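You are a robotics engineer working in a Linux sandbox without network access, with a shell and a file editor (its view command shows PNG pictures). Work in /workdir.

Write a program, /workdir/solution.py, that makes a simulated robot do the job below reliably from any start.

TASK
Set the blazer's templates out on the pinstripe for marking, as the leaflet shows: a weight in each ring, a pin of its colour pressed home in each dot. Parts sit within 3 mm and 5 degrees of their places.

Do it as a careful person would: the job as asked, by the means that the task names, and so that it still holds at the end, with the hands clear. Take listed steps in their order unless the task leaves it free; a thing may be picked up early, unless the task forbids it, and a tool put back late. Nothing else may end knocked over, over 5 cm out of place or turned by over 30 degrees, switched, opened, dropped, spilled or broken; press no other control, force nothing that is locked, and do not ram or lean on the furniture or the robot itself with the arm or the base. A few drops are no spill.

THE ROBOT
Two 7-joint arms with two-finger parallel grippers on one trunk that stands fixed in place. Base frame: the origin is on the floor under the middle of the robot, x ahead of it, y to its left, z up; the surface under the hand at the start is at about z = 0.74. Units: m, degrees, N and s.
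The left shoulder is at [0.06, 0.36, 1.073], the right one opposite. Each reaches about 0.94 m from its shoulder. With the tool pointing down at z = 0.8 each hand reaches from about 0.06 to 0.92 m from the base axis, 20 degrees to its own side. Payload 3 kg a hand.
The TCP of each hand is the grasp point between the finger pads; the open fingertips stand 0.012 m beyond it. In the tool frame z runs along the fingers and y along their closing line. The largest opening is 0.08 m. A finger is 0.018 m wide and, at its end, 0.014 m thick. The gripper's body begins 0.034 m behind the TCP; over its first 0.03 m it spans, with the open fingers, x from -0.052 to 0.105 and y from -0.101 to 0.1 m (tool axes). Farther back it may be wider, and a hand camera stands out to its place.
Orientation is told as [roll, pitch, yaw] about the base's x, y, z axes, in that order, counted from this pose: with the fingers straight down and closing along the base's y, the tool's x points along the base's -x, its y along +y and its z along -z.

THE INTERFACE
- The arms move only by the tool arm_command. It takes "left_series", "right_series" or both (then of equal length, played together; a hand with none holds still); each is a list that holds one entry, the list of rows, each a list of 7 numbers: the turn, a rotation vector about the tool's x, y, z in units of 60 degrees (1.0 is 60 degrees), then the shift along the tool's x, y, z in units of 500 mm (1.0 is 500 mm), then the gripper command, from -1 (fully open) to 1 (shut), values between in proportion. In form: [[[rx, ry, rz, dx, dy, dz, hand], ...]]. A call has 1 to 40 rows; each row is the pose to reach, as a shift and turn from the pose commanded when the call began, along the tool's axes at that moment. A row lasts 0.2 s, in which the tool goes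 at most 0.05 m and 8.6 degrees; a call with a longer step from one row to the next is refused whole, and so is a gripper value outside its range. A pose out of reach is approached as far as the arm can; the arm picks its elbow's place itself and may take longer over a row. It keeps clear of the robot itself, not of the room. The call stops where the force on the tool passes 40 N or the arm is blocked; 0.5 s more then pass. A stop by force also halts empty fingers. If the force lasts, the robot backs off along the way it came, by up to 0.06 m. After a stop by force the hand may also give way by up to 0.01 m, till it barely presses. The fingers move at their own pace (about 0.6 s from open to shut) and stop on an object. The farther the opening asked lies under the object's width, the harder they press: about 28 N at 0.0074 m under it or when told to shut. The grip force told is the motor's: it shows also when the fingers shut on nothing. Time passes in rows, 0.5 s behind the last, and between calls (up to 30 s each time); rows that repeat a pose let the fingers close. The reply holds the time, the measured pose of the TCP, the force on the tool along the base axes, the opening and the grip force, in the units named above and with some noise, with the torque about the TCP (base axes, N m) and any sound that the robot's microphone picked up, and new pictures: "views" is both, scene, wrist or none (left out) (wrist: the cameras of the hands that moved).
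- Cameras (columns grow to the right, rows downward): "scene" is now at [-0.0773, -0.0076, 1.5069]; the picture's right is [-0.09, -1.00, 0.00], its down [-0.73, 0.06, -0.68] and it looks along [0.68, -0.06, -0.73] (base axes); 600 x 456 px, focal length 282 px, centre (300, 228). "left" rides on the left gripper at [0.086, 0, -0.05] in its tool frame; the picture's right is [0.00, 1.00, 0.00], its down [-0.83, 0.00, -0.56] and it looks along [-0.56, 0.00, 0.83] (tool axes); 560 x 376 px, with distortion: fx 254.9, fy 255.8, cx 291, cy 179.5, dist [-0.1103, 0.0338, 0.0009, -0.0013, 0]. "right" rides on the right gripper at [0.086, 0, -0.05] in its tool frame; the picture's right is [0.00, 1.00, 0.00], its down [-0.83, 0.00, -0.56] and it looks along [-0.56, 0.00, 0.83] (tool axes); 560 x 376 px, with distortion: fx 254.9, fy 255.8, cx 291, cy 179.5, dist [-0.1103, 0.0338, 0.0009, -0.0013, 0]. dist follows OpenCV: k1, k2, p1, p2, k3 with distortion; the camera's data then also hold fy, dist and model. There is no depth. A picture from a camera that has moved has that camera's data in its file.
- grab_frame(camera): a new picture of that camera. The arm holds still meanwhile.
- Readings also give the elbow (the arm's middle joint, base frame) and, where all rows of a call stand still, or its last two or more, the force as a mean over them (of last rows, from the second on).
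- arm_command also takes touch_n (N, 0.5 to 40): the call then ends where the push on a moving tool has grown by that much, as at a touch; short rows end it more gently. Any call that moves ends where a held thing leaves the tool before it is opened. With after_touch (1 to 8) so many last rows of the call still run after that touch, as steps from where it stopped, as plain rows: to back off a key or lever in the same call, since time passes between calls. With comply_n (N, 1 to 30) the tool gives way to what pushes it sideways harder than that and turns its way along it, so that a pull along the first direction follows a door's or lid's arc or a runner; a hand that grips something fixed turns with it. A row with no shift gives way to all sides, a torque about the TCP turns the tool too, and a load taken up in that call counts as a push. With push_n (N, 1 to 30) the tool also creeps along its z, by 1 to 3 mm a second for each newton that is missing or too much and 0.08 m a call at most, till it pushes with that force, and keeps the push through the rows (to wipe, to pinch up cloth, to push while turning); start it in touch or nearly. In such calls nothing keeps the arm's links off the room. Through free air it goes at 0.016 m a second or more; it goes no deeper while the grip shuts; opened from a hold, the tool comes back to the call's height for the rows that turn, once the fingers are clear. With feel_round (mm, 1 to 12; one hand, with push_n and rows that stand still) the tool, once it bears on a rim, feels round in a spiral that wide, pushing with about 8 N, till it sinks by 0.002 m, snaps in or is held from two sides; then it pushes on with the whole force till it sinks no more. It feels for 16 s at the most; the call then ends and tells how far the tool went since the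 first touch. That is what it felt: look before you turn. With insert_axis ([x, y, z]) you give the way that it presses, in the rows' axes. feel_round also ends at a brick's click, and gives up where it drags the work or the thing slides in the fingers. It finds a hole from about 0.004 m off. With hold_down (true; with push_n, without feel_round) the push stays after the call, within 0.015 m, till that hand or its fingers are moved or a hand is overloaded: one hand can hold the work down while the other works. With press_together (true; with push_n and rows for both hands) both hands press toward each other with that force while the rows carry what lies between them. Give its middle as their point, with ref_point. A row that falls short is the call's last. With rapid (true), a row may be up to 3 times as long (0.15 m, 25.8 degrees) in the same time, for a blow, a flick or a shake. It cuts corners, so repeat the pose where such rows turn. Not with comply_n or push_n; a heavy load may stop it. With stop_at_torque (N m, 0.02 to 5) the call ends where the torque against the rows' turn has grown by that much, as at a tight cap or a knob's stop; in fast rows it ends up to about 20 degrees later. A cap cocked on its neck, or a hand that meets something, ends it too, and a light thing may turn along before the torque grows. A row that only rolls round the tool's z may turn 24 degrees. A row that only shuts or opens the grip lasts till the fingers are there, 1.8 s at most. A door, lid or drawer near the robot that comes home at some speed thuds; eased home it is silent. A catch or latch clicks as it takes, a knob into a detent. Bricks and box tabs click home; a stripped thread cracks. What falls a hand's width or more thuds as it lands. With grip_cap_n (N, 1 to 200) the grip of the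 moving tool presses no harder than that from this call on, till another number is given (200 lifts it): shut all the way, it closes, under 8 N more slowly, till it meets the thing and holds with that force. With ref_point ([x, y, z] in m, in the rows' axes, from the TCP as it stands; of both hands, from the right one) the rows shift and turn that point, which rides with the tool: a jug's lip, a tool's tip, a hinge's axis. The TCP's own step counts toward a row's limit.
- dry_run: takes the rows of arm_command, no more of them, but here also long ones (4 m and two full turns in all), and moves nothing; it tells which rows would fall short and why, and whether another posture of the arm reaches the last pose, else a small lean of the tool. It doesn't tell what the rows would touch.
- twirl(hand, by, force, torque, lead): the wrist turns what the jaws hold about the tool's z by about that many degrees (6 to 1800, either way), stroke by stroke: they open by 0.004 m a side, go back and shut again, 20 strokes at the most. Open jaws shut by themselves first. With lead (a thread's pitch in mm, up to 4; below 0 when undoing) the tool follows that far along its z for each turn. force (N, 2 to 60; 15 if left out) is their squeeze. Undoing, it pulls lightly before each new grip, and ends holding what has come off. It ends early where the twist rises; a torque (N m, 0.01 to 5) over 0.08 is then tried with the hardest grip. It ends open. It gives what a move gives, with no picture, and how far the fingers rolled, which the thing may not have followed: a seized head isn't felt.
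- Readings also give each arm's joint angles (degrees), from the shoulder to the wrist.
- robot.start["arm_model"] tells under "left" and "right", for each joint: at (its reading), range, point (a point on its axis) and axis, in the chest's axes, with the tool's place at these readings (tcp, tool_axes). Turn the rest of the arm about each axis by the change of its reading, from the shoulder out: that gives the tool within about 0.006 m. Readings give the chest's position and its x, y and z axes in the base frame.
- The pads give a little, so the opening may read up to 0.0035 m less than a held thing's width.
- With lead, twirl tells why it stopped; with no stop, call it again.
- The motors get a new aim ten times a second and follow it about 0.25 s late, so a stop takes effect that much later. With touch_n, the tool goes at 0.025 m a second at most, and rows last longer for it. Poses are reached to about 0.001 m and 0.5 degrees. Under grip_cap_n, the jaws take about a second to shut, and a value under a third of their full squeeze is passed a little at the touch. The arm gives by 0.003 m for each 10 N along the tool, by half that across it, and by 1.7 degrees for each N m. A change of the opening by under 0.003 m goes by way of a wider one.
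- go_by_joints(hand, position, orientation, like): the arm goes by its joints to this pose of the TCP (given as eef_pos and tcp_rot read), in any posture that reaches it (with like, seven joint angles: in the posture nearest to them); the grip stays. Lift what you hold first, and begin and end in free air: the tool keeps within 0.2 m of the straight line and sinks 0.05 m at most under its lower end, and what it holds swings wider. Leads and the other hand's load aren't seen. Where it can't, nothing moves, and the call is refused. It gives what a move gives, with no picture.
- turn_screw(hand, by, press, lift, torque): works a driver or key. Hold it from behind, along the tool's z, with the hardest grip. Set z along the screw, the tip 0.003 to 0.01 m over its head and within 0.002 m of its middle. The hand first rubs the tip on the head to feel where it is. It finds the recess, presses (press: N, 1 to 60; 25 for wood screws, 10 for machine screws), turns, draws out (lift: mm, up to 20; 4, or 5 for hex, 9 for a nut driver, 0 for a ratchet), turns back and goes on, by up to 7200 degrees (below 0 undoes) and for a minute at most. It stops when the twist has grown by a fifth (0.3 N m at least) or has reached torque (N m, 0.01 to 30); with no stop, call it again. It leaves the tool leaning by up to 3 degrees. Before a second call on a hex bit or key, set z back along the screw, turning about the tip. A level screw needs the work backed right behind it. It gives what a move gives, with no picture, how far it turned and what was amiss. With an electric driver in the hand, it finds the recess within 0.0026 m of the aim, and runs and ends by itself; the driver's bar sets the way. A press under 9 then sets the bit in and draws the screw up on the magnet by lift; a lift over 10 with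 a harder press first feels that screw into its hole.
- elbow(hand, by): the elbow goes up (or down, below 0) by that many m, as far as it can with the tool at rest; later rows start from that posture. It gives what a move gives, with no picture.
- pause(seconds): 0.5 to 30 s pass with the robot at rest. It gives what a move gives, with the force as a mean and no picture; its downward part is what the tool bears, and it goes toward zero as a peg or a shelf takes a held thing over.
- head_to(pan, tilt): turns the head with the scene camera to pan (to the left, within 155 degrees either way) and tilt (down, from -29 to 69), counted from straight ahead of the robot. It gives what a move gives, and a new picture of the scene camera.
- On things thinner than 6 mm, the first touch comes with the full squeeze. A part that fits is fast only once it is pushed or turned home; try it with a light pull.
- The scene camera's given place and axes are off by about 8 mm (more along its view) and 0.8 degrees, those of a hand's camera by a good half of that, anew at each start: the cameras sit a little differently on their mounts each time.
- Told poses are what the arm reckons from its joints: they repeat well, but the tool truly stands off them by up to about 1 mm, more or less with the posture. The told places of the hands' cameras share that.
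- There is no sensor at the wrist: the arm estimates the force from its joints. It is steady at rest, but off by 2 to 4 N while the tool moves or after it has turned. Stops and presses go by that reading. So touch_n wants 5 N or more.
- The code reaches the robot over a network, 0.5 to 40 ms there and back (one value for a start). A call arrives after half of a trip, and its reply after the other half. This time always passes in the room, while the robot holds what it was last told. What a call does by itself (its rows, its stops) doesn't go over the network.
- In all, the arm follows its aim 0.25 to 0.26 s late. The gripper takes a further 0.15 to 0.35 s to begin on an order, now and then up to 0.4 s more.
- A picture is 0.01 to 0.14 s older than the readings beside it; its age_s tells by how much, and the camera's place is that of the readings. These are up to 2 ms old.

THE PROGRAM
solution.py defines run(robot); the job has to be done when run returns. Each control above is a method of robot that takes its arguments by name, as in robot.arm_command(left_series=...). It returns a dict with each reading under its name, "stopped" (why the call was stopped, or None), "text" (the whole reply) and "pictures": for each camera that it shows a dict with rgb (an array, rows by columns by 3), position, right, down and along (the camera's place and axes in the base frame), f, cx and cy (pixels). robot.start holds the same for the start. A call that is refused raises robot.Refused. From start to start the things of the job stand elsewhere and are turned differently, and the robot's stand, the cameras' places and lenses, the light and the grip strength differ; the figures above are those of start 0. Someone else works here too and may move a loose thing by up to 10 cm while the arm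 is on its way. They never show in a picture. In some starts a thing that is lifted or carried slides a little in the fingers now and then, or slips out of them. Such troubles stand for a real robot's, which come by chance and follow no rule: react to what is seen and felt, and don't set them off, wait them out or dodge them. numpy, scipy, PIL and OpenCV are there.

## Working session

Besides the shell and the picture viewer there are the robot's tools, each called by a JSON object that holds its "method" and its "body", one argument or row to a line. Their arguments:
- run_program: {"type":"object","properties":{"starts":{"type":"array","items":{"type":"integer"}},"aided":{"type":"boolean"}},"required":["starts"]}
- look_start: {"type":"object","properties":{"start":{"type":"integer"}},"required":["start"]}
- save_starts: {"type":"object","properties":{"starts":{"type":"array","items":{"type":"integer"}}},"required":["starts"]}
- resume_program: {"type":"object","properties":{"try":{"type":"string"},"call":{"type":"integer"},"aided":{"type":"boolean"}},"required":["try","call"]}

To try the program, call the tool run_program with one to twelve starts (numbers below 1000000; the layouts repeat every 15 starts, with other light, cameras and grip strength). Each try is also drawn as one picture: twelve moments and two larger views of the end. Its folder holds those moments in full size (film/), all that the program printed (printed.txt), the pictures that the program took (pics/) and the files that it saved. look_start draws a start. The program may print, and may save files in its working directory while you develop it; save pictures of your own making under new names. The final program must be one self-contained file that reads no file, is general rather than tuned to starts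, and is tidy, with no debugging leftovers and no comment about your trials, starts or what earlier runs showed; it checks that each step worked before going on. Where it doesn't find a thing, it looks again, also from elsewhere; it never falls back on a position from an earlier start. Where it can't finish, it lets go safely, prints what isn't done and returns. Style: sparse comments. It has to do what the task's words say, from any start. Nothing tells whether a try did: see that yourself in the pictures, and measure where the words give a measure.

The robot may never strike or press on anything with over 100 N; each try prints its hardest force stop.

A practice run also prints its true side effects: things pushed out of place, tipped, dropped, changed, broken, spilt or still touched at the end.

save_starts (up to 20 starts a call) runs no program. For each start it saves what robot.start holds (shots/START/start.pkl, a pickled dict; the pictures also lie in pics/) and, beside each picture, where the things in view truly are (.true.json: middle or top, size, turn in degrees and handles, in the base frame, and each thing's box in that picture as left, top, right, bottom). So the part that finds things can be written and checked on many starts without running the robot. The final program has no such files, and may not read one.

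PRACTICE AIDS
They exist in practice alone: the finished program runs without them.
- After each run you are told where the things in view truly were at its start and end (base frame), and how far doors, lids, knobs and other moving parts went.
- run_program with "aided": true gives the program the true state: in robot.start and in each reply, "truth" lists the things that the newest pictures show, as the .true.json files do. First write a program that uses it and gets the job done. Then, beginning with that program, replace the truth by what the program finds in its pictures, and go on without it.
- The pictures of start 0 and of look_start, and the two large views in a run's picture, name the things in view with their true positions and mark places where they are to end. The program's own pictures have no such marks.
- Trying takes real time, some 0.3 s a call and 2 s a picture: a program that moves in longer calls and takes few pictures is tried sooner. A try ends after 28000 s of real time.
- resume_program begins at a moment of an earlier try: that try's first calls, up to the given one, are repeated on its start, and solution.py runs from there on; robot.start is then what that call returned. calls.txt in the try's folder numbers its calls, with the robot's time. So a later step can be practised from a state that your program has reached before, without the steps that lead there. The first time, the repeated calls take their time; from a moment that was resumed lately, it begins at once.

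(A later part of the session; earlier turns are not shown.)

```bash
cd /workdir && cat src/p4.py
```

```text
# ---------------------------------------------------------------- finding things

def blobs(view, mask, radius, z):
    """The middles of patches about as thick as a round thing of that radius at that height."""
    depth = cv2.distanceTransform(ndimage.binary_fill_holes(mask).astype(np.uint8), cv2.DIST_L2, 5)
    labels, count = ndimage.label(depth > 1.5)
    for label, box in enumerate(ndimage.find_objects(labels, count), 1):
        patch = depth[box] * (labels[box] == label)
        corner = np.array([box[1].start, box[0].start])
        spot = view.on_level(corner + np.unravel_index(patch.argmax(), patch.shape)[::-1], z)
        expected = radius * view.focal[0] / max(apply(inverse(view.camera), spot)[2], 0.01)
        if 0.5 * expected < patch.max() < 2.2 * expected:
            cores, number = ndimage.label(patch > 0.55 * patch.max())
            for middle in ndimage.center_of_mass(patch, cores, range(1, number + 1)):
                yield corner + middle[::-1]


def likeness(poses, points, images):
    """For each pose, the mean of the views' images at the points that it carries."""
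    placed = apply_each(np.asarray(poses), points)
    return np.mean([sample(image, view.project(placed)).mean(1) for view, image in images.items()], 0)


def search(poses, score, spread):
    """The best score and pose among these poses and random changes of the best one."""
    chance, poses = np.random.default_rng(0), np.asarray(poses)
    for size in (1, 0.7, 0.4, 0.2):
        best = poses[score(poses).argmax()]
        poses = np.array([best] + [varied(best, change) for change in chance.normal(0, size, (120, 6)) * spread])
    scores = score(poses)
    return scores.max(), poses[scores.argmax()]


def slopes(step, steepest):
    """Tilts in all directions, about so many degrees apart."""
    return [np.eye(3)] + [turn([*way * np.radians(angle), 0]) for angle in range(step, steepest + 1, step)
                          for way in circle(min(6 * angle // step, 14))]


def lying(middle, direction):
    """The pose of a pin whose head has that middle and whose needle points that way."""
    axes = euler(yaw=direction) @ euler(pitch=-90)
    return frame(middle - axes[:, 2] * HEAD / 2, axes)


def end_over_end(pose):
    return pose @ frame(HEAD * UP, euler(roll=180))


def needle_contrast(pose, views, obstacles):
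    """How plainly a thin line shows where a pin in this pose has its needle."""
    points = apply(pose, np.outer(np.linspace(-0.003, -0.011, 9), UP))
    total = 0.0
    for view in views:
        pixels = view.project(points)
        across = unit(pixels[-1] - pixels[0])[::-1] * [1, -1]
        clear = in_sight(points, view.camera[:3, 3], [Pin('', pose), *obstacles]) & (sample(view.open, pixels) > 0.99)
        if clear.sum() < 3:
            continue
        scale = view.focal[0] * 0.001 / length(points[0] - view.camera[:3, 3])
        spots = pixels[clear, None] + across * np.arange(-7, 8)[:, None] * (1.6 + scale) / 4
        red, green = (np.log(np.maximum(sample(plane, spots), 1)) for plane in view.rgb[:2])
        for profile in (red, -red / 2, 3 * (red - green)):
            ridge = profile[:, 4:-4] - np.maximum(profile[:, :-8], profile[:, 8:])
            total += scale * np.clip(np.median(ridge, 0).max(), 0, 0.25)
    return total


class Scene:
    """What is known to stand on the table."""

    def __init__(self, board):
        self.board = Board(board)
        self.table = board[2, 3] - BOARD_HEIGHT
        self.fixtures = [self.board] + [Peg(board @ frame([*(pattern.place + hole), 0]))
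                                        for pattern in PATTERNS.values() for hole in pattern.holes]
        self.low, self.high = board[:2, 3] - [0.35, 0.52], board[:2, 3] + [0.3, 0.7]
        self.things = []

    def obstacles(self, *but):
        return self.fixtures + [thing for thing in self.things if thing not in but]

    def named(self, *names):
        return [thing for thing in self.things if thing.name in names]

    def place_of(self, name):
        return self.board.pose @ frame([*PATTERNS[name].place, 0])

    def room(self, points, but=(), limit=0.03):
        """Distance from each point to the walls and to what stands on the table, up to a limit."""
        room = np.minimum(np.minimum(points[..., 1] - self.low[1], self.high[0] - points[..., 0]), limit)
        low, high = points.reshape(-1, 3).min(0), points.reshape(-1, 3).max(0)
        for obstacle in self.obstacles(*but):
            if length(obstacle.position - np.clip(obstacle.position, low, high)) < obstacle.size + limit:
                room = np.minimum(room, obstacle.distance(points))
        return room

    def level_at(self, point, but=()):
        """The height of what a thing would rest on there."""
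        on_board = (abs(apply(inverse(self.board.pose), point)[:2]) < BOARD_HALF).all()
        sheets = [sheet.position[2] + SHEET for sheet in self.named(*PATTERNS)
                  if sheet not in but and beyond(sheet.pattern.outline, apply(inverse(sheet.pose), point)) < 0]
        racks = [rack.position[2] for rack in self.fixtures
                 if isinstance(rack, Rack) and rack.distance(at_height(point, self.table)) < 0]
        return max([self.table + BOARD_HEIGHT * on_board] + sheets + racks)

    def is_open_ground(self, point):
        return (self.low < point[:2]).all() and (point[:2] < self.high).all() and all(
            fixture.distance(point) > -0.002 for fixture in self.fixtures if isinstance(fixture, Leaflet))

    def best_views(self, views, point, count, radius=0.015):
        def worth(view):
            ray = view.camera[:3, 3] - point
            around = view.project(point + rim(radius, 0, 12)[0])
            return sample(view.open, around).mean() ** 3 * unit(ray)[2] ** 2 / length(ray)

        ranked = sorted(((worth(view), i) for i, view in enumerate(views)), reverse=True)
        return [views[i] for value, i in ranked[:count] if value > max(0.5, 0.25 * ranked[0][0])]

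    def find_furniture(self, views):
        ground = plan_of(at_height(self.board.position, self.table), (0.55, 0.85), 0.003)
        seen, bare, white = np.zeros((3, *ground.shape[:2]), bool)
        for view in views:
            pixels, (red, green, blue) = view.project(ground), view.rgb
            steep = unit(view.camera[:3, 3] - ground)[..., 2] > 0.5
            seen |= steep & (sample(view.open, pixels) > 0.5)
            bare |= ndimage.binary_opening(steep & (sample(view.table, pixels) > 0.5))
            pale = (abs(red / green - 1) < 0.12) * (blue > 0.9 * green) * view.open
            white |= steep & (sample(pale, pixels) > 0.5)
        labels = ndimage.label(ndimage.binary_opening(bare, iterations=3))[0]
        top = ground[(np.bincount(labels.ravel()) > 1500)[labels] & (labels > 0)][:, :2]
        if len(top):
            self.low, self.high = top.min(0), top.max(0)
        beside_board = block(apply(inverse(self.board.pose), ground), BOARD_HALF + 0.02, -1, 1) > 0
        paper = np.where(white & ~bare, 1.0, -1.0) * seen * beside_board * (ground[..., 0] < self.high[0] - 0.05)
        points = grid(np.arange(-0.2235, 0.225, 0.003), np.arange(-0.0135, 0.024, 0.003)).reshape(-1, 2)
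        inside = np.where((abs(points[:, 0]) < Leaflet.half_width) & (points[:, 1] > 0), 1, -1)
        for _ in range(2):
            score, pose = match(paper, ground, points, inside, np.arange(-110, -69, 1.0))
            dbg('leaflet', score, pose is not None and (pose[:3, 3] * 1e3, heading(pose[:3, 0])))  #DBG
            if score > 0.45:
                self.fixtures.append(Leaflet(pose))
                paper *= self.fixtures[-1].distance(ground) > 0.03
        self.find_rack(views)

    def find_rack(self, views):
        def mosaic(images, ground):
            pixels = [view.project(ground) for view in views]
            cover = sum(sample(view.open, where) for view, where in zip(views, pixels))
            return sum(sample(image, where) for image, where in zip(images, pixels)) / np.maximum(cover, 1)

        wood = [(view.card > 0.12) * view.open for view in views]
        ground = plan_of(at_height(self.board.position + [0.17, 0, 0], self.table + Rack.height), (0.06, 0.4), 0.002)
        points = plan_of(0, Rack.half + 0.008, 0.002).reshape(-1, 3)
        inside = np.where(block(points, Rack.half, -1, 1) < 0, 1, -1)
        score, pose = match(mosaic(wood, ground), ground, points, inside, np.arange(-110, -69, 2))
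        dbg('rack', score)  #DBG
        if score > 0.25:
            holes = [np.clip(view.dark - blur(view.dark, 2.5), 0, 0.3) * cv2.erode(blur(mask, 2), np.ones((5, 5)))
                     for view, mask in zip(views, wood)]
            ground = plan_of(pose[:3, 3], (0.04, 0.09), 0.0005)
            spots = mosaic(holes, ground) * (Rack(pose).distance(ground - 0.02 * UP) < -0.009)
            finer = match(spots, ground, np.outer(np.arange(-2, 3), [0.04, 0]), 1,
                          heading(pose[:3, 0]) + np.arange(-2, 2.1, 0.5))[1]
            self.fixtures.append(Rack(pose if finer is None else finer))

    def line_of_sight(self, view, pixel, low, high, step):
        return np.array([view.on_level(pixel, self.table + z) for z in np.arange(low, high, step)])

    def find_dots(self, views, colour):
        """The places of the coloured dots that have card round them."""
        masks = {view: blur((getattr(view, colour) > 0.2) * view.open, 1) for view in views}
        dots = []
        for view in views:
            for pixel in blobs(view, masks[view] > 0.5, DOT_RADIUS, self.table):
                ray = self.line_of_sight(view, pixel, SHEET, 0.065, 0.001)
                around = sample((view.card > 0.18) * view.open, view.project(ray[15] + rim(0.016, 0, 12)[0])).mean()
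                if around > 0.7 and self.is_open_ground(ray[15]) and all(length(ray - dot).min() > 0.008 for dot in dots):
                    near = {seen: masks[seen] for seen in [view] + self.best_views(views, ray[15], 4)}
                    scores = likeness([frame(point) for point in ray], rim(0.009, 0, 16)[0], near)
                    resting = [abs(point[2] - SHEET - self.level_at(point, self.things)) < 0.0006 for point in ray]
                    dots.append(ray[(scores + 0.08 * np.array(resting)).argmax()])
        return dots

    def sunk(self, points):
        """How deep each point lies in the table or the board."""
        return np.maximum(self.table - points[..., 2], -self.board.distance(points))

    def guess_template(self, name, anchor, dot, views):
        """Turns and tilts a template about one of its dots till it covers the most card and print."""
        card = {view: ((view.card > 0.18) - 0.5) * view.open for view in views}
        printed = {view: view.printed for view in views}
        pattern = PATTERNS[name]
        seam, beside = (at_height(pattern.sides(by, 0.012)[0] - anchor, 0) for by in (-SEAM, 0.003))
        ring = rim(RING_RADIUS, 0, 20, pattern.ring - anchor)[0]

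        def score(poses):
            sunk = self.sunk(apply_each(poses, seam)).max(1)
            return (likeness(poses, seam, card) - likeness(poses, beside, card) / 2 + likeness(poses, ring, printed)
                    + likeness(poses, seam, printed) / 2 - 8 * sunk.clip(0))

        turns = np.array([frame(axes=euler(yaw=yaw)) for yaw in range(0, 360, 4)])
        level = search(frame(dot) @ turns, score, [0, 0, 0, 0, 0, 0.02])
        tilted = search(np.vstack([frame(dot, slope) @ turns for slope in slopes(8, 32)]), score, [0.001] * 3 + [0.05] * 3)
        value, pose = tilted if tilted[0] > level[0] + 0.1 else level
        return value, Template(name, pose @ frame([*-anchor, -SHEET]))

    def find_templates(self, views):
        guesses = []
        for colour in sorted({pattern.colour for name, pattern in PATTERNS.items() if not self.named(name)}):
            for dot, (name, pattern) in product(self.find_dots(views, colour), PATTERNS.items()):
                near = self.best_views(views, dot, 3, 0.06)
                for anchor in pattern.dots if near and pattern.colour == colour and not self.named(name) else ():
                    score, template = self.guess_template(name, anchor, dot, near)
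                    if score > 0.35:
                        guesses.append((score / 2 + self.refit(template, near), template, dot))
        for score, template, dot in sorted(guesses, key=lambda guess: -guess[0]):
            if _S.get('v'): print('   guess %.2f' % score, (dot * 1e3).round(), template.name, told(template))  #DBG
            if not any(other.name == template.name or length(other.dots - dot).min() < 0.008
                       for other in self.named(*PATTERNS)):
                share = self.refit(template, self.best_views(views, template.position, 4, 0.06))
                template.share = (score, share)  #DBG
                if _S.get('v'): print('      -> %.2f' % share, told(template))  #DBG
                if share > 0.5:
                    self.things.append(template)

    def black_spots(self, views):
        """Where a weight may stand, each place with the line of sight and the pictures that show it best."""
        spots = []
        for view in views:
            mask = cv2.morphologyEx(view.black, cv2.MORPH_OPEN, np.ones((7, 7))) > 0
            for pixel in blobs(view, mask, WEIGHT_RADIUS, self.table + DISC):
                spot = view.on_level(pixel, self.board.position[2] + DISC)
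                spot = view.on_level(pixel, self.level_at(spot) + Weight.centre[2]) - Weight.centre
                steep = unit(view.camera[:3, 3] - spot)[2] > 0.6
                if steep and self.is_open_ground(spot) and all(length(spot - other) > 0.004 for other in spots):
                    spots.append(spot)
                    near = list(dict.fromkeys(self.best_views(views, spot, 3) + [view]))[:3]
                    yield spot, self.line_of_sight(view, pixel, 0.008, 0.055, 0.003), near

    def find_weights(self, views):
        def wanted(spot):
            known = self.named('weight')
            return len(known) < len(PATTERNS) and all(length((other.position - spot)[:2]) > 0.03 for other in known)

        spots, doubtful = list(self.black_spots(views)), []
        for spot, _, near in spots:
            share, weight = self.try_weight(frame(spot), near) if wanted(spot) else (0, None)
            if share > 0.8:
                self.things.append(weight)
            elif share > 0.6:
                doubtful.append((share + 0.1, weight))
        doubtful += [self.try_tipped_weight(ray, near) for spot, ray, near in spots if wanted(spot) and len(near) > 1]
        for share, weight in sorted(doubtful, key=lambda tried: -tried[0]):
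            if share > 0.35 and wanted(weight.position):
                self.things.append(weight)

    def try_weight(self, pose, views):
        """Fits a weight near that pose; gives how much of it the pictures bear out, and the weight."""
        def blackness(points):
            pixels = {view: view.project(apply(weight.pose, points)) for view in views}
            shown = sum(sample(view.open, where).sum() for view, where in pixels.items())
            return sum(sample(view.black, where).sum() for view, where in pixels.items()) / max(shown, 1)

        weight = Weight(pose)
        share = fit(weight, views, self.obstacles(), weight.tumbling if weight.tilted else None, (8, 4, 2))
        face = np.vstack([rim(radius, DISC, 12)[0] for radius in (0.006, 0.012, 0.017)])
        weight.share = (share, blackness(face), blackness(Weight.knob))  #DBG
        if _S.get('v') and share > 0.3: print('      -> ', np.array(weight.share), told(weight))  #DBG
        if weight.tilted:
            share -= 0.2 * (1 - blackness(Weight.knob)) + 30 * self.unrest(weight.pose[None])[0]
        return share * (blackness(face) > 0.75), weight

    def unrest(self, poses):
        """How far a weight in each pose is from bearing on something on both sides of its middle."""
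        points = apply_each(poses, Weight.body)
        room = np.minimum(self.room(points), points[..., 2] - self.table)
        along = ((points - apply_each(poses, Weight.centre[None]))[..., :2] * unit(poses[:, None, :2, 2])).sum(-1)
        gaps = [abs(np.where(side * along >= 0, room, 1).min(1)) for side in (-1, 1)]
        return np.maximum(np.max(gaps, 0) - 0.002, 0)

    def try_tipped_weight(self, ray, views):
        def score(poses):
            return likeness(poses, Weight.body, black) - 15 * self.unrest(poses)

        black = {view: blur((view.black - 0.5) * view.open, 1) for view in views}
        guesses = np.array([[frame(point, slope) @ frame(-Weight.centre) for point in ray] for slope in slopes(18, 126)])
        guesses = np.array([along[score(along).argmax()] for along in guesses])
        return max((self.try_weight(search([guess], score, [0.002] * 3 + [0.1] * 3)[1], views)
                    for guess in guesses[np.argsort(-score(guesses))[:12]]), key=lambda tried: tried[0])

    def find_pins(self, views):
        for colour in ('red', 'blue'):
            masks = {view: ((getattr(view, colour) > 0.2) - 0.5) * view.open for view in views}
            for view, sheet in product(views, self.named(*PATTERNS)):
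                for dot in sheet.pattern.dots:
                    view.paint(masks[view], apply(sheet.pose, rim(DOT_RADIUS + 0.001, SHEET, 16, dot)[0]), 0, 1)
            for view in views:
                for pixel in blobs(view, masks[view] > 0, PIN_RADIUS, self.table + 0.015):
                    ray = self.line_of_sight(view, pixel, 0.006, 0.05, 0.003)
                    known = any(other.distance(ray).min() < 0.002 for other in self.named(colour))
                    if not known and self.is_open_ground(ray[0]) and unit(ray[1] - ray[0])[2] > 0.55:
                        self.find_pin_on(ray, colour, {seen: masks[seen] for seen in self.best_views(views, ray[4], 5)})

    def find_pin_on(self, ray, colour, masks):
        """Tries lying and standing pins along a line of sight."""
        inner = np.vstack([rim(0.003, z, 4)[0] for z in np.linspace(0.002, HEAD - 0.002, 6)])
        above = [(point, point[2] - self.level_at(point)) for point in ray]
        families = ([lying(point + (PIN_RADIUS - height) * UP, direction) @ frame(along * UP)
                     for point, height in above if abs(height - PIN_RADIUS) < 0.002
                     for direction in range(0, 180, 12) for along in (-0.006, -0.003, 0, 0.003, 0.006)],
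                    [frame(point - along * UP) for point, height in above for along in (0.006, 0.012, 0.018)
                     if -0.004 < height - along < 0.003 or 0 < self.room(point - along * UP, self.things) < NEEDLE])
        found = []
        for poses in families:
            if poses and masks:
                scores = likeness(poses, inner, {view: blur(mask, 1.5) for view, mask in masks.items()})
                pin = Pin(colour, poses[scores.argmax()])
                found.append((self.refit(pin, list(masks)), pin))
        share, pin = max(found, key=lambda entry: entry[0], default=(0, None))
        if share > 0.55 and all(length(other.middle - pin.middle) > 0.009 for other in self.named(colour)):
            pin.share = [f[0] for f in found]  #DBG
            self.things.append(pin)
            self.find_needle(pin, list(masks))

    def find_needle(self, pin, views):
        """Turns a pin so that its needle is where one shows; gives how sure that is."""
        if pin.upright:  # on the bare table there is no room for a needle under the head
            if pin.standing == (pin.middle[2] < self.table + HEAD / 2 + 0.008):
                pin.pose = end_over_end(pin.pose)
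            return 1.0
        this, other = (needle_contrast(pose, views, self.obstacles(pin)) for pose in (pin.pose, end_over_end(pin.pose)))
        pin.needle = (this, other)  #DBG
        if other > this:
            pin.pose = end_over_end(pin.pose)
        return abs(this - other)

    def refit(self, thing, views):
        """Fits a thing where it lies; one that fits badly may lie tilted on something."""
        def fitted(each, spread, reaches):
            share = fit(each, views, self.obstacles(thing), spread, reaches)
            return share * (self.sunk(each.position) < 0.005)

        perched = copy(thing)
        share = fitted(thing, None, (7, 4, 2, 2))
        if thing.tilted:
            share = fitted(thing, [0.6 * spread for spread in thing.tumbling], (7, 4, 2, 2))
        if share < 0.8 and len(views) > 1:
            better = fitted(perched, thing.tumbling, (14, 10, 7, 4, 2, 2))
            if better > share + 0.12:
                thing.pose, share = perched.pose, better
        thing.pose = shifted(thing.pose, np.clip(self.table - apply(thing.pose, thing.body)[:, 2].min(), 0, 0.002) * UP)
        return share

    def find_things(self, views):
        """Adds the things that are not known yet."""
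        self.find_templates(views)
        self.find_weights(views)
        self.find_pins(views)
```

```bash
cd /workdir && cat src/p5.py src/dbg.py src/exp1.py src/chaos.py
```

```text
# ---------------------------------------------------------------- grasps

def shell(low, high, step):
    """Points on the sides and the leading face of a box."""
    points = grid(*(np.linspace(a, b, int(np.ceil((b - a) / step)) + 1) for a, b in zip(low, high))).reshape(-1, 3)
    return points[np.isclose(points, high).any(1) | np.isclose(points, low)[:, :2].any(1)]


def shut_fingers():
    points = []
    for finger in finger_sections(1e-6):
        for level in (0, 0.2, 0.4, 0.6, 0.8, 1, 1.33, 1.67, 2, 3):
            corners = finger[int(level)] + (finger[min(int(level) + 1, 3)] - finger[int(level)]) * (level % 1)
            for part in np.arange(0, 1, 0.2 if level < 0.5 else 0.5):
                points.append(corners + (np.roll(corners, 1, 0) - corners) * part)
        points.append(0.4 * finger[0] + 0.6 * finger[0].mean(0))
    return np.vstack(points)


SHUT_FINGERS = shut_fingers()
HAND = np.vstack([shell((-0.022, -0.102, -0.05), (0.022, 0.102, -0.034), 0.018),
                  shell((-0.032, -0.103, -0.105), (0.032, 0.103, -0.07), 0.035),
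                  shell((-0.052, -0.016, -0.084), (-0.02, 0.016, -0.046), 0.02),
                  shell((0.05, -0.017, -0.072), (0.106, 0.017, -0.032), 0.02)]
                 + [rim(0.048, z, 10)[0] for z in (-0.11, -0.15, -0.2)])
PAD_HALF, OPEN, HOVER, APPROACH = 0.009, 0.08, 0.02, 0.045
PITCHES = (10, -10, 20, -18, -26, 30, 40, 48)


def finger_points(width):
    return SHUT_FINGERS + np.sign(SHUT_FINGERS) * [0, 0.5, 0] * np.asarray(width)[..., None, None]


@dataclass
class Grasp:
    arm: Arm
    pose: np.ndarray
    width: float
    cost: float
    ready: bool = True  # whether the thing can go on to its place as this grasp holds it
    force: float = 200
    felt: bool = True  # whether the part between the fingers is thick enough to show in the opening
    stroke: np.ndarray = None  # for shut fingers that push instead of taking hold


def drop_of_fingers(axes, width):
    """How far the lowest corner of the fingers lies under the TCP."""
    return abs(axes[2]) @ [PAD_HALF, width / 2 + 0.014, FINGERTIP]


def knob_grasps(thing):
    foot = frame(thing.position, turn(swing(UP, thing.pose[:3, 2])))
    foot = foot @ frame((DISC if isinstance(thing, Weight) else SHEET) * UP)
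    for yaw, pitch, width, lift in product(range(-180, 180, 10), (0, *PITCHES), (0.04, 0.026), (0.003, 0.0105)):
        axes = tool_axes(yaw, pitch)
        pose = foot @ frame((lift + drop_of_fingers(axes, width)) * UP - 0.004 * at_height(axes[:, 2], 0), axes)
        yield pose, width, abs(pitch) / 8 + (180 - tilt(pose)) / 24 + (width < 0.03) + 5 * (lift > 0.005)


def rim_grasps(weight):
    """Across the disc of a weight that has tipped over, so that pitching the hand rights it."""
    middle = apply(weight.pose, DISC / 2 * UP)
    for about, skew, pitch, lift in product((0, 180), range(-30, 31, 10), (0, *PITCHES), (0, 0.004, 0.008)):
        axes = tool_axes(heading(weight.pose[:3, 2]) + about + skew, pitch)
        left = min(tilt(tool_axes(0, other) @ axes.T @ weight.pose[:3, :3]) for other in PITCHES)
        cost = abs(skew) / 10 + abs(pitch) / 30 + lift / 0.004 + left / 15 + 10 * ramp(left, 50, 70)
        yield frame(middle - lift * axes[:, 2], axes), 2 * WEIGHT_RADIUS + 0.014, cost, False


def standing_grasps(pin):
    for yaw, width, stand_off in product(range(-180, 180, 10), (0.028, 0.02), (0.021, 0.025)):
        axes = turn(swing(UP, pin.pose[:3, 2])) @ tool_axes(yaw)
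        yield frame(apply(pin.pose, stand_off * UP), axes), width, (width < 0.025) + 2 * (stand_off > 0.022)


def lying_grasps(pin):
    """Across the head, from end to end or by the needle.

    Only a square hold by the head's foot leaves room for the other hand.
    """
    ground, slope = pin.middle[2] - PIN_RADIUS, abs(tilt(pin.pose) - 90)
    head = np.vstack([rim(PIN_RADIUS, z, 4)[0][1::2] for z in np.linspace(0, HEAD, 9)])
    outline = apply(pin.pose, np.vstack([head, np.outer(np.linspace(0, -NEEDLE, 5), UP)]))
    leans = [(0, 0)] + list(product(PITCHES, (0, 5, -5)))
    for skew, (pitch, roll) in product(range(-180, 180, 6), leans):
        axes = tool_axes(heading(pin.pose[:3, 2]) + skew, pitch, roll)
        off_square = abs(wrap(2 * skew)) / 2
        local = (outline - pin.middle) @ axes
        rims, needle = local[:len(head)].reshape(-1, 2, 3), local[len(head):]
        holds, askew = [], min((off_square / 17) ** 2, 5) + 8 * ramp(off_square, 50, 70)
        if off_square > 55 and slope < 25:
            ends = np.array([[needle[-1], rims[-1, abs(rims[-1, :, 1] - needle[-1, 1]).argmax()]]])
            holds += [('ends', ends, ends[0, :, 0].mean() + shift, 1.5 + ((90 - off_square) / 13) ** 2)
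                      for shift in np.linspace(-0.006, 0.006, 7)]
        if off_square < 70:
            holds += [('head', rims[1:-1], shift, askew + abs(shift) / 0.008) for shift in np.linspace(-0.008, 0.008, 5)]
        if off_square < 55 and slope < 12:
            beside_head = np.sign(needle[-1, 0]) * (abs(rims[0, :, 0]).max() + PAD_HALF + 0.0025)
            holds += [('foot', rims[1:-1], needle[0, 0], askew), ('needle', needle[1:-1, None], beside_head, askew + 9)]
        for (part, contacts, shift, cost), gap, lift in product(holds, (0.006, 0.0025), (0.0013, 0.004)):
            between = local[abs(local[:, 0] - shift) < PAD_HALF + 0.002, 1]
            if not len(between):
                continue
            width = np.ptp(between) + 2 * gap
            tcp = np.array([shift, (between.min() + between.max()) / 2, 0])
            tcp[2] = (ground + lift + drop_of_fingers(axes, width) - pin.middle[2] - axes[2] @ tcp) / axes[2, 2]
            on_pads = contacts - tcp
            margin = np.minimum(PAD_HALF - abs(on_pads[..., 0]), FINGERTIP - on_pads[..., 2]).min(1).max()
            ready = part == 'foot' and abs(skew) <= 6 and pitch == 0 and lift < 0.002
            if margin > 0.001:
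                cost += abs(pitch) / 15 + abs(roll) / 5 + 1.2 * (gap < 0.003) + 8 * ramp(-margin, -0.0045, 0) ** 2
                cost += 1.5 * (part == 'foot' and not ready)
                yield frame(pin.middle + axes @ tcp, axes), width, cost, ready, 6 if part == 'ends' else 10, part != 'needle'


def strokes(pin, direction):
    """Poses from which the side of the shut fingers pushes the pin in that direction, each with its cost."""
    backs = np.outer(np.arange(0.01, 0.06, 0.001), -direction)
    for skew, pitch, lift in product(range(-180, 180, 10), (0, *PITCHES), (0.002, 0.007)):
        axes = tool_axes(heading(direction) + skew, pitch)
        fingers = SHUT_FINGERS @ axes.T
        tips = fingers[fingers[:, 2] < fingers[:, 2].min() + 0.008]
        over = pin.middle - at_height(tips.mean(0), tips[:, 2].min() + PIN_RADIUS - lift)
        clear = pin.distance(over + backs[:, None] + fingers).min(1) > 0.003
        yield frame(over + backs[clear.argmax()], axes), abs(pitch) / 30 + abs(wrap(4 * skew)) / 90 + (lift > 0.005)


# ---------------------------------------------------------------- moving about

class Mover:
    """Plans and runs moves that keep clear of the scene and of the other arm."""

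    def __init__(self, arms, scene):
        self.arms, self.scene = arms, scene

    def other(self, arm):
        return self.arms[arm is self.arms[0]]

    def room(self, poses, width, load=None, but=()):
        """The clearance of the hand, and of the points it carries, at each pose."""
        poses = np.array(poses)
        body = apply_each(poses, HAND)
        room = self.scene.room(body, but).min(1)
        room = np.maximum(room - 0.004, (room + 0.004) / 10)  # the body's margin is given up only at need
        room = np.minimum(room, body[..., 2].min(1) - self.scene.table - 0.004)
        for points in [finger_points(width)] + [load] * (load is not None):
            room = np.minimum(room, self.scene.room(apply_each(poses, points), but).min(1))
        return room

    def links_clear(self, arm, postures):
        """Whether the links keep off the furniture and the other arm, or at least come no nearer."""
        other = self.other(arm)
        balls = np.array([arm.chain.balls(posture) for posture in postures])
        rooms = (self.scene.room(balls[:, :LINK_BALLS], self.scene.things, 0.1).min(1) - LINK_RADIUS,
                 length(balls[:, :, None] - other.chain.balls(other.joints)).min((1, 2)) - ARMS_APART)
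        return all(room.min() >= min(0, room[0] - 0.004) for room in rooms)

    def follow(self, arm, joints, start, end):
        """The posture after a straight line, or None if the arm can't go there."""
        postures = arm.chain.follow(joints, segment(start, end, 0.02))
        return postures[-1] if postures and self.links_clear(arm, postures) else None

    def can_swing(self, arm, stops, width, load, but):
        """Whether the way is clear while the joints turn evenly from each posture to the next."""
        legs = [np.linspace(start, end, 3 + int((abs(end - start) * [30, 30, 20, 30, 12, 12, 8]).max()))
                for start, end in zip(stops, stops[1:])]
        paths = [np.array([arm.chain.forward(posture)[0] for posture in leg]) for leg in legs]
        for path in paths:
            way = path[:, :3, 3] - path[0, :3, 3]
            if length(np.cross(way, unit(way[-1]))).max() > 0.15 or way[:, 2].min() < min(0, way[-1, 2]) - 0.02:
                return False
        poses = np.vstack(paths)
        room, places = self.room(poses, width, load, but), poses[:, :3, 3]
        near_ends = np.minimum(*(room[end] - 0.002 + 0.1 * length(places - places[end]) for end in (0, -1)))
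        needed = np.minimum(near_ends, 0.015 if load is None else 0.011)
        return (room >= needed).all() and self.links_clear(arm, np.vstack(legs))

    def route(self, arm, start, joints, goal, width, load=None, but=()):
        """The way up, across and down to the goal, or None. A load is kept low.

        Gives the pose to rise to, the postures on the way across and the posture at the goal.
        """
        def lifted(pose, height):
            lowest = apply(pose, finger_points(width) if load is None else load)[:, 2].min()
            return shifted(pose, max(self.scene.table + height - lowest, 0) * UP)

        if arm.chain.posture(goal) is None:
            return None
        needed = min(0.01, self.room([start, goal], width, load, but).min() - 0.001)
        heights, leeway = ((0.068, 0.11, 0.19), 0.11) if load is None else ((0.038, 0.058, 0.075, 0.11, 0.19), 0.02)
        for detour, height in product((0, 1, 2), heights):
            first, last = lifted(start, height), lifted(goal, height)
            open_air = at_height(self.scene.board.position + [-0.08, arm.side * 0.1, 0], max(first[2, 3], last[2, 3]))
            stops = [frame(open_air, pose[:3, :3]) for pose in (start, goal)[2 - detour:]] + [last]
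            postures = [self.follow(arm, joints, start, first)] + [arm.chain.posture(stop) for stop in stops]
            lines = segment(start, first, 0.012) + segment(last, goal, 0.012)
            if any(posture is None for posture in postures) or self.room(lines, width, load, but).min() < needed:
                continue
            across = [stop for pair in zip(postures, postures[1:]) for stop in arm.chain.legs(*pair, leeway)]
            end = self.follow(arm, postures[-1], last, goal)
            if end is not None and self.can_swing(arm, postures[:1] + across, width, load, but):
                return first, across, end
        return None

    def way_to(self, arm, goal, width=0.0):
        return self.route(arm, arm.aim, arm.joints, goal, width or max(arm.width, arm.opening), arm.load)

    def straight(self, arm, pose):
        if not np.allclose(arm.aim, pose, atol=0.004):
            arm.insist(arm.line(pose, 0.025))

    def go(self, arm, goal, width=0.0):
        way = self.way_to(arm, goal, width)
        if way is None:
            raise Setback(f'the {arm.name} arm finds no clear way')
        arm.width = width or arm.width
        self.straight(arm, way[0])
        arm.travel(way[1])
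        self.straight(arm, goal)

    def park(self, *arms):
        for arm in arms:
            if not arm.at_home:
                other = self.other(arm)
                if not other.at_home and not self.way_to(arm, arm.home):
                    self.go(other, other.home)
                self.go(arm, arm.home)

    def take_turn(self, arm):
        self.park(self.other(arm))

    def viewpoints(self, arm, thing):
        """Hand poses that show the thing, each with its worth and the direction from the thing."""
        points = apply(thing.pose, thing.body)
        points = at_height(points, 0) + np.maximum(points[:, 2:], points[:, 2].mean() + 0.003) * UP
        middle, obstacles = points.mean(0), self.scene.obstacles(thing)
        distances = (0.19, 0.25, 0.32) if isinstance(thing, Template) else (0.15, 0.19, 0.25, 0.32)
        for yaw, pitch, distance in product(range(-180, 180, 30), (40, 25, 10, -5), distances):
            axes = tool_axes(yaw, pitch)
            direction = -axes @ arm.mount[:3, :3] @ unit(np.array([0, -0.1, 1]))
            eye = middle + distance * direction
            pose = frame(eye - axes @ arm.mount[:3, 3], axes)
            if arm.chain.may_reach(pose):
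                oblique = thing.tilted and not isinstance(thing, Template)
                slope = -abs(direction[2] - 0.8) if oblique else direction[2]
                turning = length(turn_of(arm.aim[:3, :3].T @ axes))
                worth = 3 * in_sight(points, eye, obstacles).mean() + 3 * slope - 7 * distance - 0.25 * turning
                yield worth, direction, pose

    def look_at(self, arm, thing, count):
        """Pictures of the thing from well apart."""
        self.take_turn(arm)
        options = sorted(self.viewpoints(arm, thing), key=lambda option: -option[0])
        views, used = [], []
        for _, direction, pose in options:
            if len(views) < count and all(direction @ other < 0.88 for other in used):
                if self.room([pose], OPEN)[0] > 0.015 and self.way_to(arm, pose, OPEN):
                    self.go(arm, pose, OPEN)
                    views.append(arm.look())
                    used.append(direction)
        if not views:
            raise Setback('there is no place to look from')
        return views

    def best_first(self, grasps, thing):
        """The grasps that have room, the most promising first."""
        grasps, waiting = sorted(grasps, key=lambda grasp: grasp.cost), []
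        for first in range(0, len(grasps), 60):
            batch, rest = grasps[first:first + 60], grasps[first + 60:]
            poses, widths = [grasp.pose for grasp in batch], [grasp.width for grasp in batch]
            for grasp, room in zip(batch, self.room(poses, widths, but=[thing])):
                if room > 0:
                    grasp.cost += np.interp(room, (0, 0.001, 0.002, 0.004, 0.015), (16, 5, 2.6, 0.7, 0))
                    grasp.room = room  #DBG
                    waiting.append(grasp)
            waiting.sort(key=lambda grasp: -grasp.cost)
            while waiting and (not rest or waiting[-1].cost <= rest[0].cost):
                yield waiting.pop()



# ---- dev only
import pickle as _pk, time as _tm
np.set_printoptions(suppress=True, linewidth=200, precision=2)
_S = {'n': 0, 'log': None, 'truth': None, 'time': 0, 'calls': 0}
def dbg(*a):
    if _S['log'] is None: return print(*a)
    _S['log'].write('%5.0f c%d v%d ' % (_S['time'], _S['calls'], _S['n']) + ' '.join(map(str, a)) + '\n'); _S['log'].flush()
def keep(view, picture):
    if _S['log'] is None: return
    _S['n'] += 1; a = view.arm; view.n = _S['n']
    pic = dict(picture); pic['rgb'] = cv2.imencode('.png', picture['rgb'])[1]
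    _pk.dump(dict(pic=pic, name=a.name, told=view.told, opening=view.opening, mount=a.mount, offset=a.offset, gain=a.gain, truth=_S['truth'], q=a.joints), open('v%03d.pkl' % _S['n'], 'wb'))
def jlog(kind, arm, pose, like):
    if _S['log'] is None: return
    e = (arm.pose - pose)[:3, 3] * 1e3; w = np.degrees(turn_of(arm.pose[:3, :3] @ pose[:3, :3].T))
    with open('joints.txt', 'a') as f: f.write(' '.join([kind, arm.name, '%.1f' % _S['time'], str(_S['calls'])] + ['%.2f' % x for x in [*e, *w, *np.degrees(arm.joints), *np.degrees(like), *pose[:3, 3] * 1e3]]) + '\n')
    if abs(arm.joints - like).max() > 0.15: dbg('POSTURE', np.degrees(arm.joints).round(), np.degrees(like).round())
def say(*a): dbg("SETBACK", *a)
def told(th, pose=None):
    if pose is not None: th = copy(th); th.pose = pose
    if isinstance(th,Template): ol=th.pattern.outline; c=apply(th.pose,[*(ol.min(0)+ol.max(0))/2,0.0105]); y=heading(th.pose[:3,0])
    elif isinstance(th,Weight): c=apply(th.pose,0.015*UP); y=None
    else: c=apply(th.pose,0.005*UP); y=None if th.standing else heading(-th.pose[:3,2])-90
    T = [t for t in (_S['truth'] or []) if th.name in t['name']]
    o = '@%s t%.0f' % ((c * 1e3).round().astype(int), tilt(th.pose))
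    if not T: return o
    t = min(T, key=lambda t: length(np.array(t['centre']) - c))
    return o + ' ERR %s%s t%s' % (((c - np.array(t['centre'])) * 1e3).round(1), '' if y is None else ' y%.0f' % wrap(y - t['yaw']), t['tilt'])
def show(sc):
    dbg('scene', len(sc.things), len(sc.fixtures), ' '.join('%s%s' % (t.name[:3], (t.position[:2] * 1e3).round().astype(int)) for t in sc.things))
class _Proxy:
    def __init__(s, r): s._r = r; s.start = r.start; s.Refused = r.Refused
    def __getattr__(s, k):
        f = getattr(s._r, k)
        def g(**kw):
            r = f(**kw); _S['calls'] += 1
            _S['time'] = r.get('time', _S['time'])
            if r.get('truth'): _S['truth'] = r['truth']
            odd = [l for l in r['text'].split('\n') if not l.startswith(('left_', 'right_', 'time', 'chest', 'head', 'stops so', 'taken', 'hardest press')) and 'joints allow' not in l]
            if odd: dbg('   >>', ' | '.join(odd)[:230])
            return r
        return g
_run = run
def run(robot):
    _S['log'] = open('log.txt', 'w'); _S['truth'] = robot.start.get('truth')
    _pk.dump({k: v for k, v in robot.start.items()}, open('start.pkl', 'wb'))
    t = _tm.process_time()
    try:
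        _run(_Proxy(robot))
    except Exception:
        import traceback; dbg('CRASH', traceback.format_exc()[-1200:]); raise SystemError from None
    dbg('cpu', round(_tm.process_time() - t))

# ---- practice only: grasp trials
import inspect, textwrap, json
_rng = np.random.default_rng()
def _truth(thing):
    return min([t for t in _S['truth'] if thing.name in t['name']], key=lambda t: length(t['centre'] - thing.position), default=None)
def _tipping(self, thing, hold):
    goals = []
    for pitch in (-26, -18, 40, 48):
        axes = tool_axes(0, pitch) @ hold[:3, :3]; hand = frame(axes=axes) @ inverse(hold)
        depth = min((thing.body @ axes[2]).min(), apply(hand, finger_points(0.06))[:, 2].min() - 0.001)
        for yaw in range(0, 360, 30):
            goals.append((-tilt(axes) / 3 + 3 * _rng.random(), frame([self.scene.board.position[0] - 0.2, 0, self.scene.table - depth], euler(yaw=yaw) @ axes)))
    return goals
def _work(self):
    global lying_grasps, knob_grasps, rim_grasps
    self.get_ready()
    lg, kg, rg, ga = lying_grasps, knob_grasps, rim_grasps, Job.goals_aside
    front = self.scene.board.position - [0.2, 0, 0]
    def nearest(*names): return min(self.scene.named(*names), key=lambda t: length(t.position - front))
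    try:
        for times in (1, 2):
            Job.goals_aside = _tipping
            knob_grasps = lambda t: [(p, w, -(180 - tilt(p))) for p, w, c in kg(t)]
            rim_grasps = lambda t: [(p, w, -max(tilt(tool_axes(0, o) @ p[:3, :3].T @ t.pose[:3, :3]) for o in (-18, 40)) / 5, False) for p, w, c, _ in rg(t) if tilt(p) > 165]
            for _ in range(times):
                self.park(*self.arms); self.put_aside(self.pick(nearest('weight')).arm); dbg('TIPPED', told(nearest('weight')))
            knob_grasps, rim_grasps, Job.goals_aside = kg, rg, ga
            for _ in range(3):
                if nearest('weight').tilted:
                    self.put_aside(self.pick(nearest('weight')).arm); dbg('RIGHTED', told(nearest('weight')))
    except (Setback, AttributeError) as e:
        say(repr(e)); knob_grasps, rim_grasps, Job.goals_aside = kg, rg, ga; self.start_afresh()
    study = Job.study
    def some(pin):
        want = _rng.choice([0, 10, 19, 30, 44], p=[.3, .25, .3, .1, .05]); force = _rng.choice([4, 10]); skew = _rng.uniform(10, 90)
        G = [g for g in lg(pin) if g[2] < 14 and g[5] and abs(180 - tilt(g[0]) - want) < 5]
        return [(p, w, 12 * _rng.random() + 0.5 * c + abs(np.degrees(np.arcsin(abs(p[:3, 1] @ pin.pose[:3, 2]))) - skew), False, float(force), True) for p, w, c, *_ in G if not _S.setdefault('cost', {}).update({p[:3, :3].tobytes() + p[:3, 3].round(3).tobytes(): c})]
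    choose = Job.choose_grasp
    def chosen(self, thing, step):
        g = choose(self, thing, step)
        if g: _S['trial'] = dict(pts=(apply(inverse(g.pose) @ thing.pose, np.outer([-NEEDLE, 0, HEAD], UP)) * 1e3).round(1).tolist(), w=round(g.width * 1e3, 1), f=g.force, up=g.pose[2, :3].round(3).tolist(), cost=_S['cost'].get(g.pose[:3, :3].tobytes() + g.pose[:3, 3].round(3).tobytes()), at=thing.middle.tolist(), v=_S['n'])
        _S['cost'] = {}
        return g
    lying_grasps, Job.choose_grasp = some, chosen
    Job.study = lambda self, t: None
    park = Job.park
    for k in range(55):
        pin = nearest('red', 'blue'); _S['trial'] = None; g = None
        try:
            Job.park = lambda self, *arms: park(self, *arms) if len(arms) < 2 else None
            g = self.pick(pin)
            if g is None:
                self.scene.things.remove(pin); park(self, *self.arms); continue
            _S['trial']['open'] = g.arm.opening
            self.put_aside(g.arm); _S['trial']['res'] = 'ok'
        except Setback as e:
            say(e)
            if _S['trial']: _S['trial']['res'] = str(e)[:70]
            self.start_afresh()
            if _S['trial']: _S['trial']['moved'] = min(length(t.middle - _S['trial']['at']) for t in self.scene.named('red', 'blue'))
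        dbg('TRIAL', json.dumps(_S['trial']))
Job.work = _work

# ---- practice only: lets loads fall on purpose, to rehearse the recovery
_play = Arm.play; _drops = {}; _rng = np.random.default_rng()
def _chaos(self, poses, rest=0, **o):
    kind = type(self.held).__name__
    if self.held and not o and len(poses) > 6 and length(poses[-1][:2, 3] - self.aim[:2, 3]) > 0.04 and _drops.get(kind, 0) < 2 and _rng.random() < (0.12 if kind == 'Pin' else 0.4):
        _drops[kind] = _drops.get(kind, 0) + 1
        k = _rng.integers(3, len(poses) + 1); steps = [inverse(self.aim) @ p for p in poses[:k]]
        rows = [np.r_[np.degrees(turn_of(s[:3, :3])) / 60, s[:3, 3] / 0.5, 1 if i < k - 3 else -0.5].tolist() for i, s in enumerate(steps)]
        self.reading = self.robot.arm_command(**{self.name + '_series': [rows]}); self.aim = poses[k - 1]
        dbg('SETBACK (chaos)', self.held.name, (self.aim[:3, 3] * 1e3).round())
        _play(self, segment(self.aim, shifted(self.aim, 0.02 * UP)), 4)
        return 'dropped'
    return _play(self, poses, rest, **o)
Arm.play = _chaos
```

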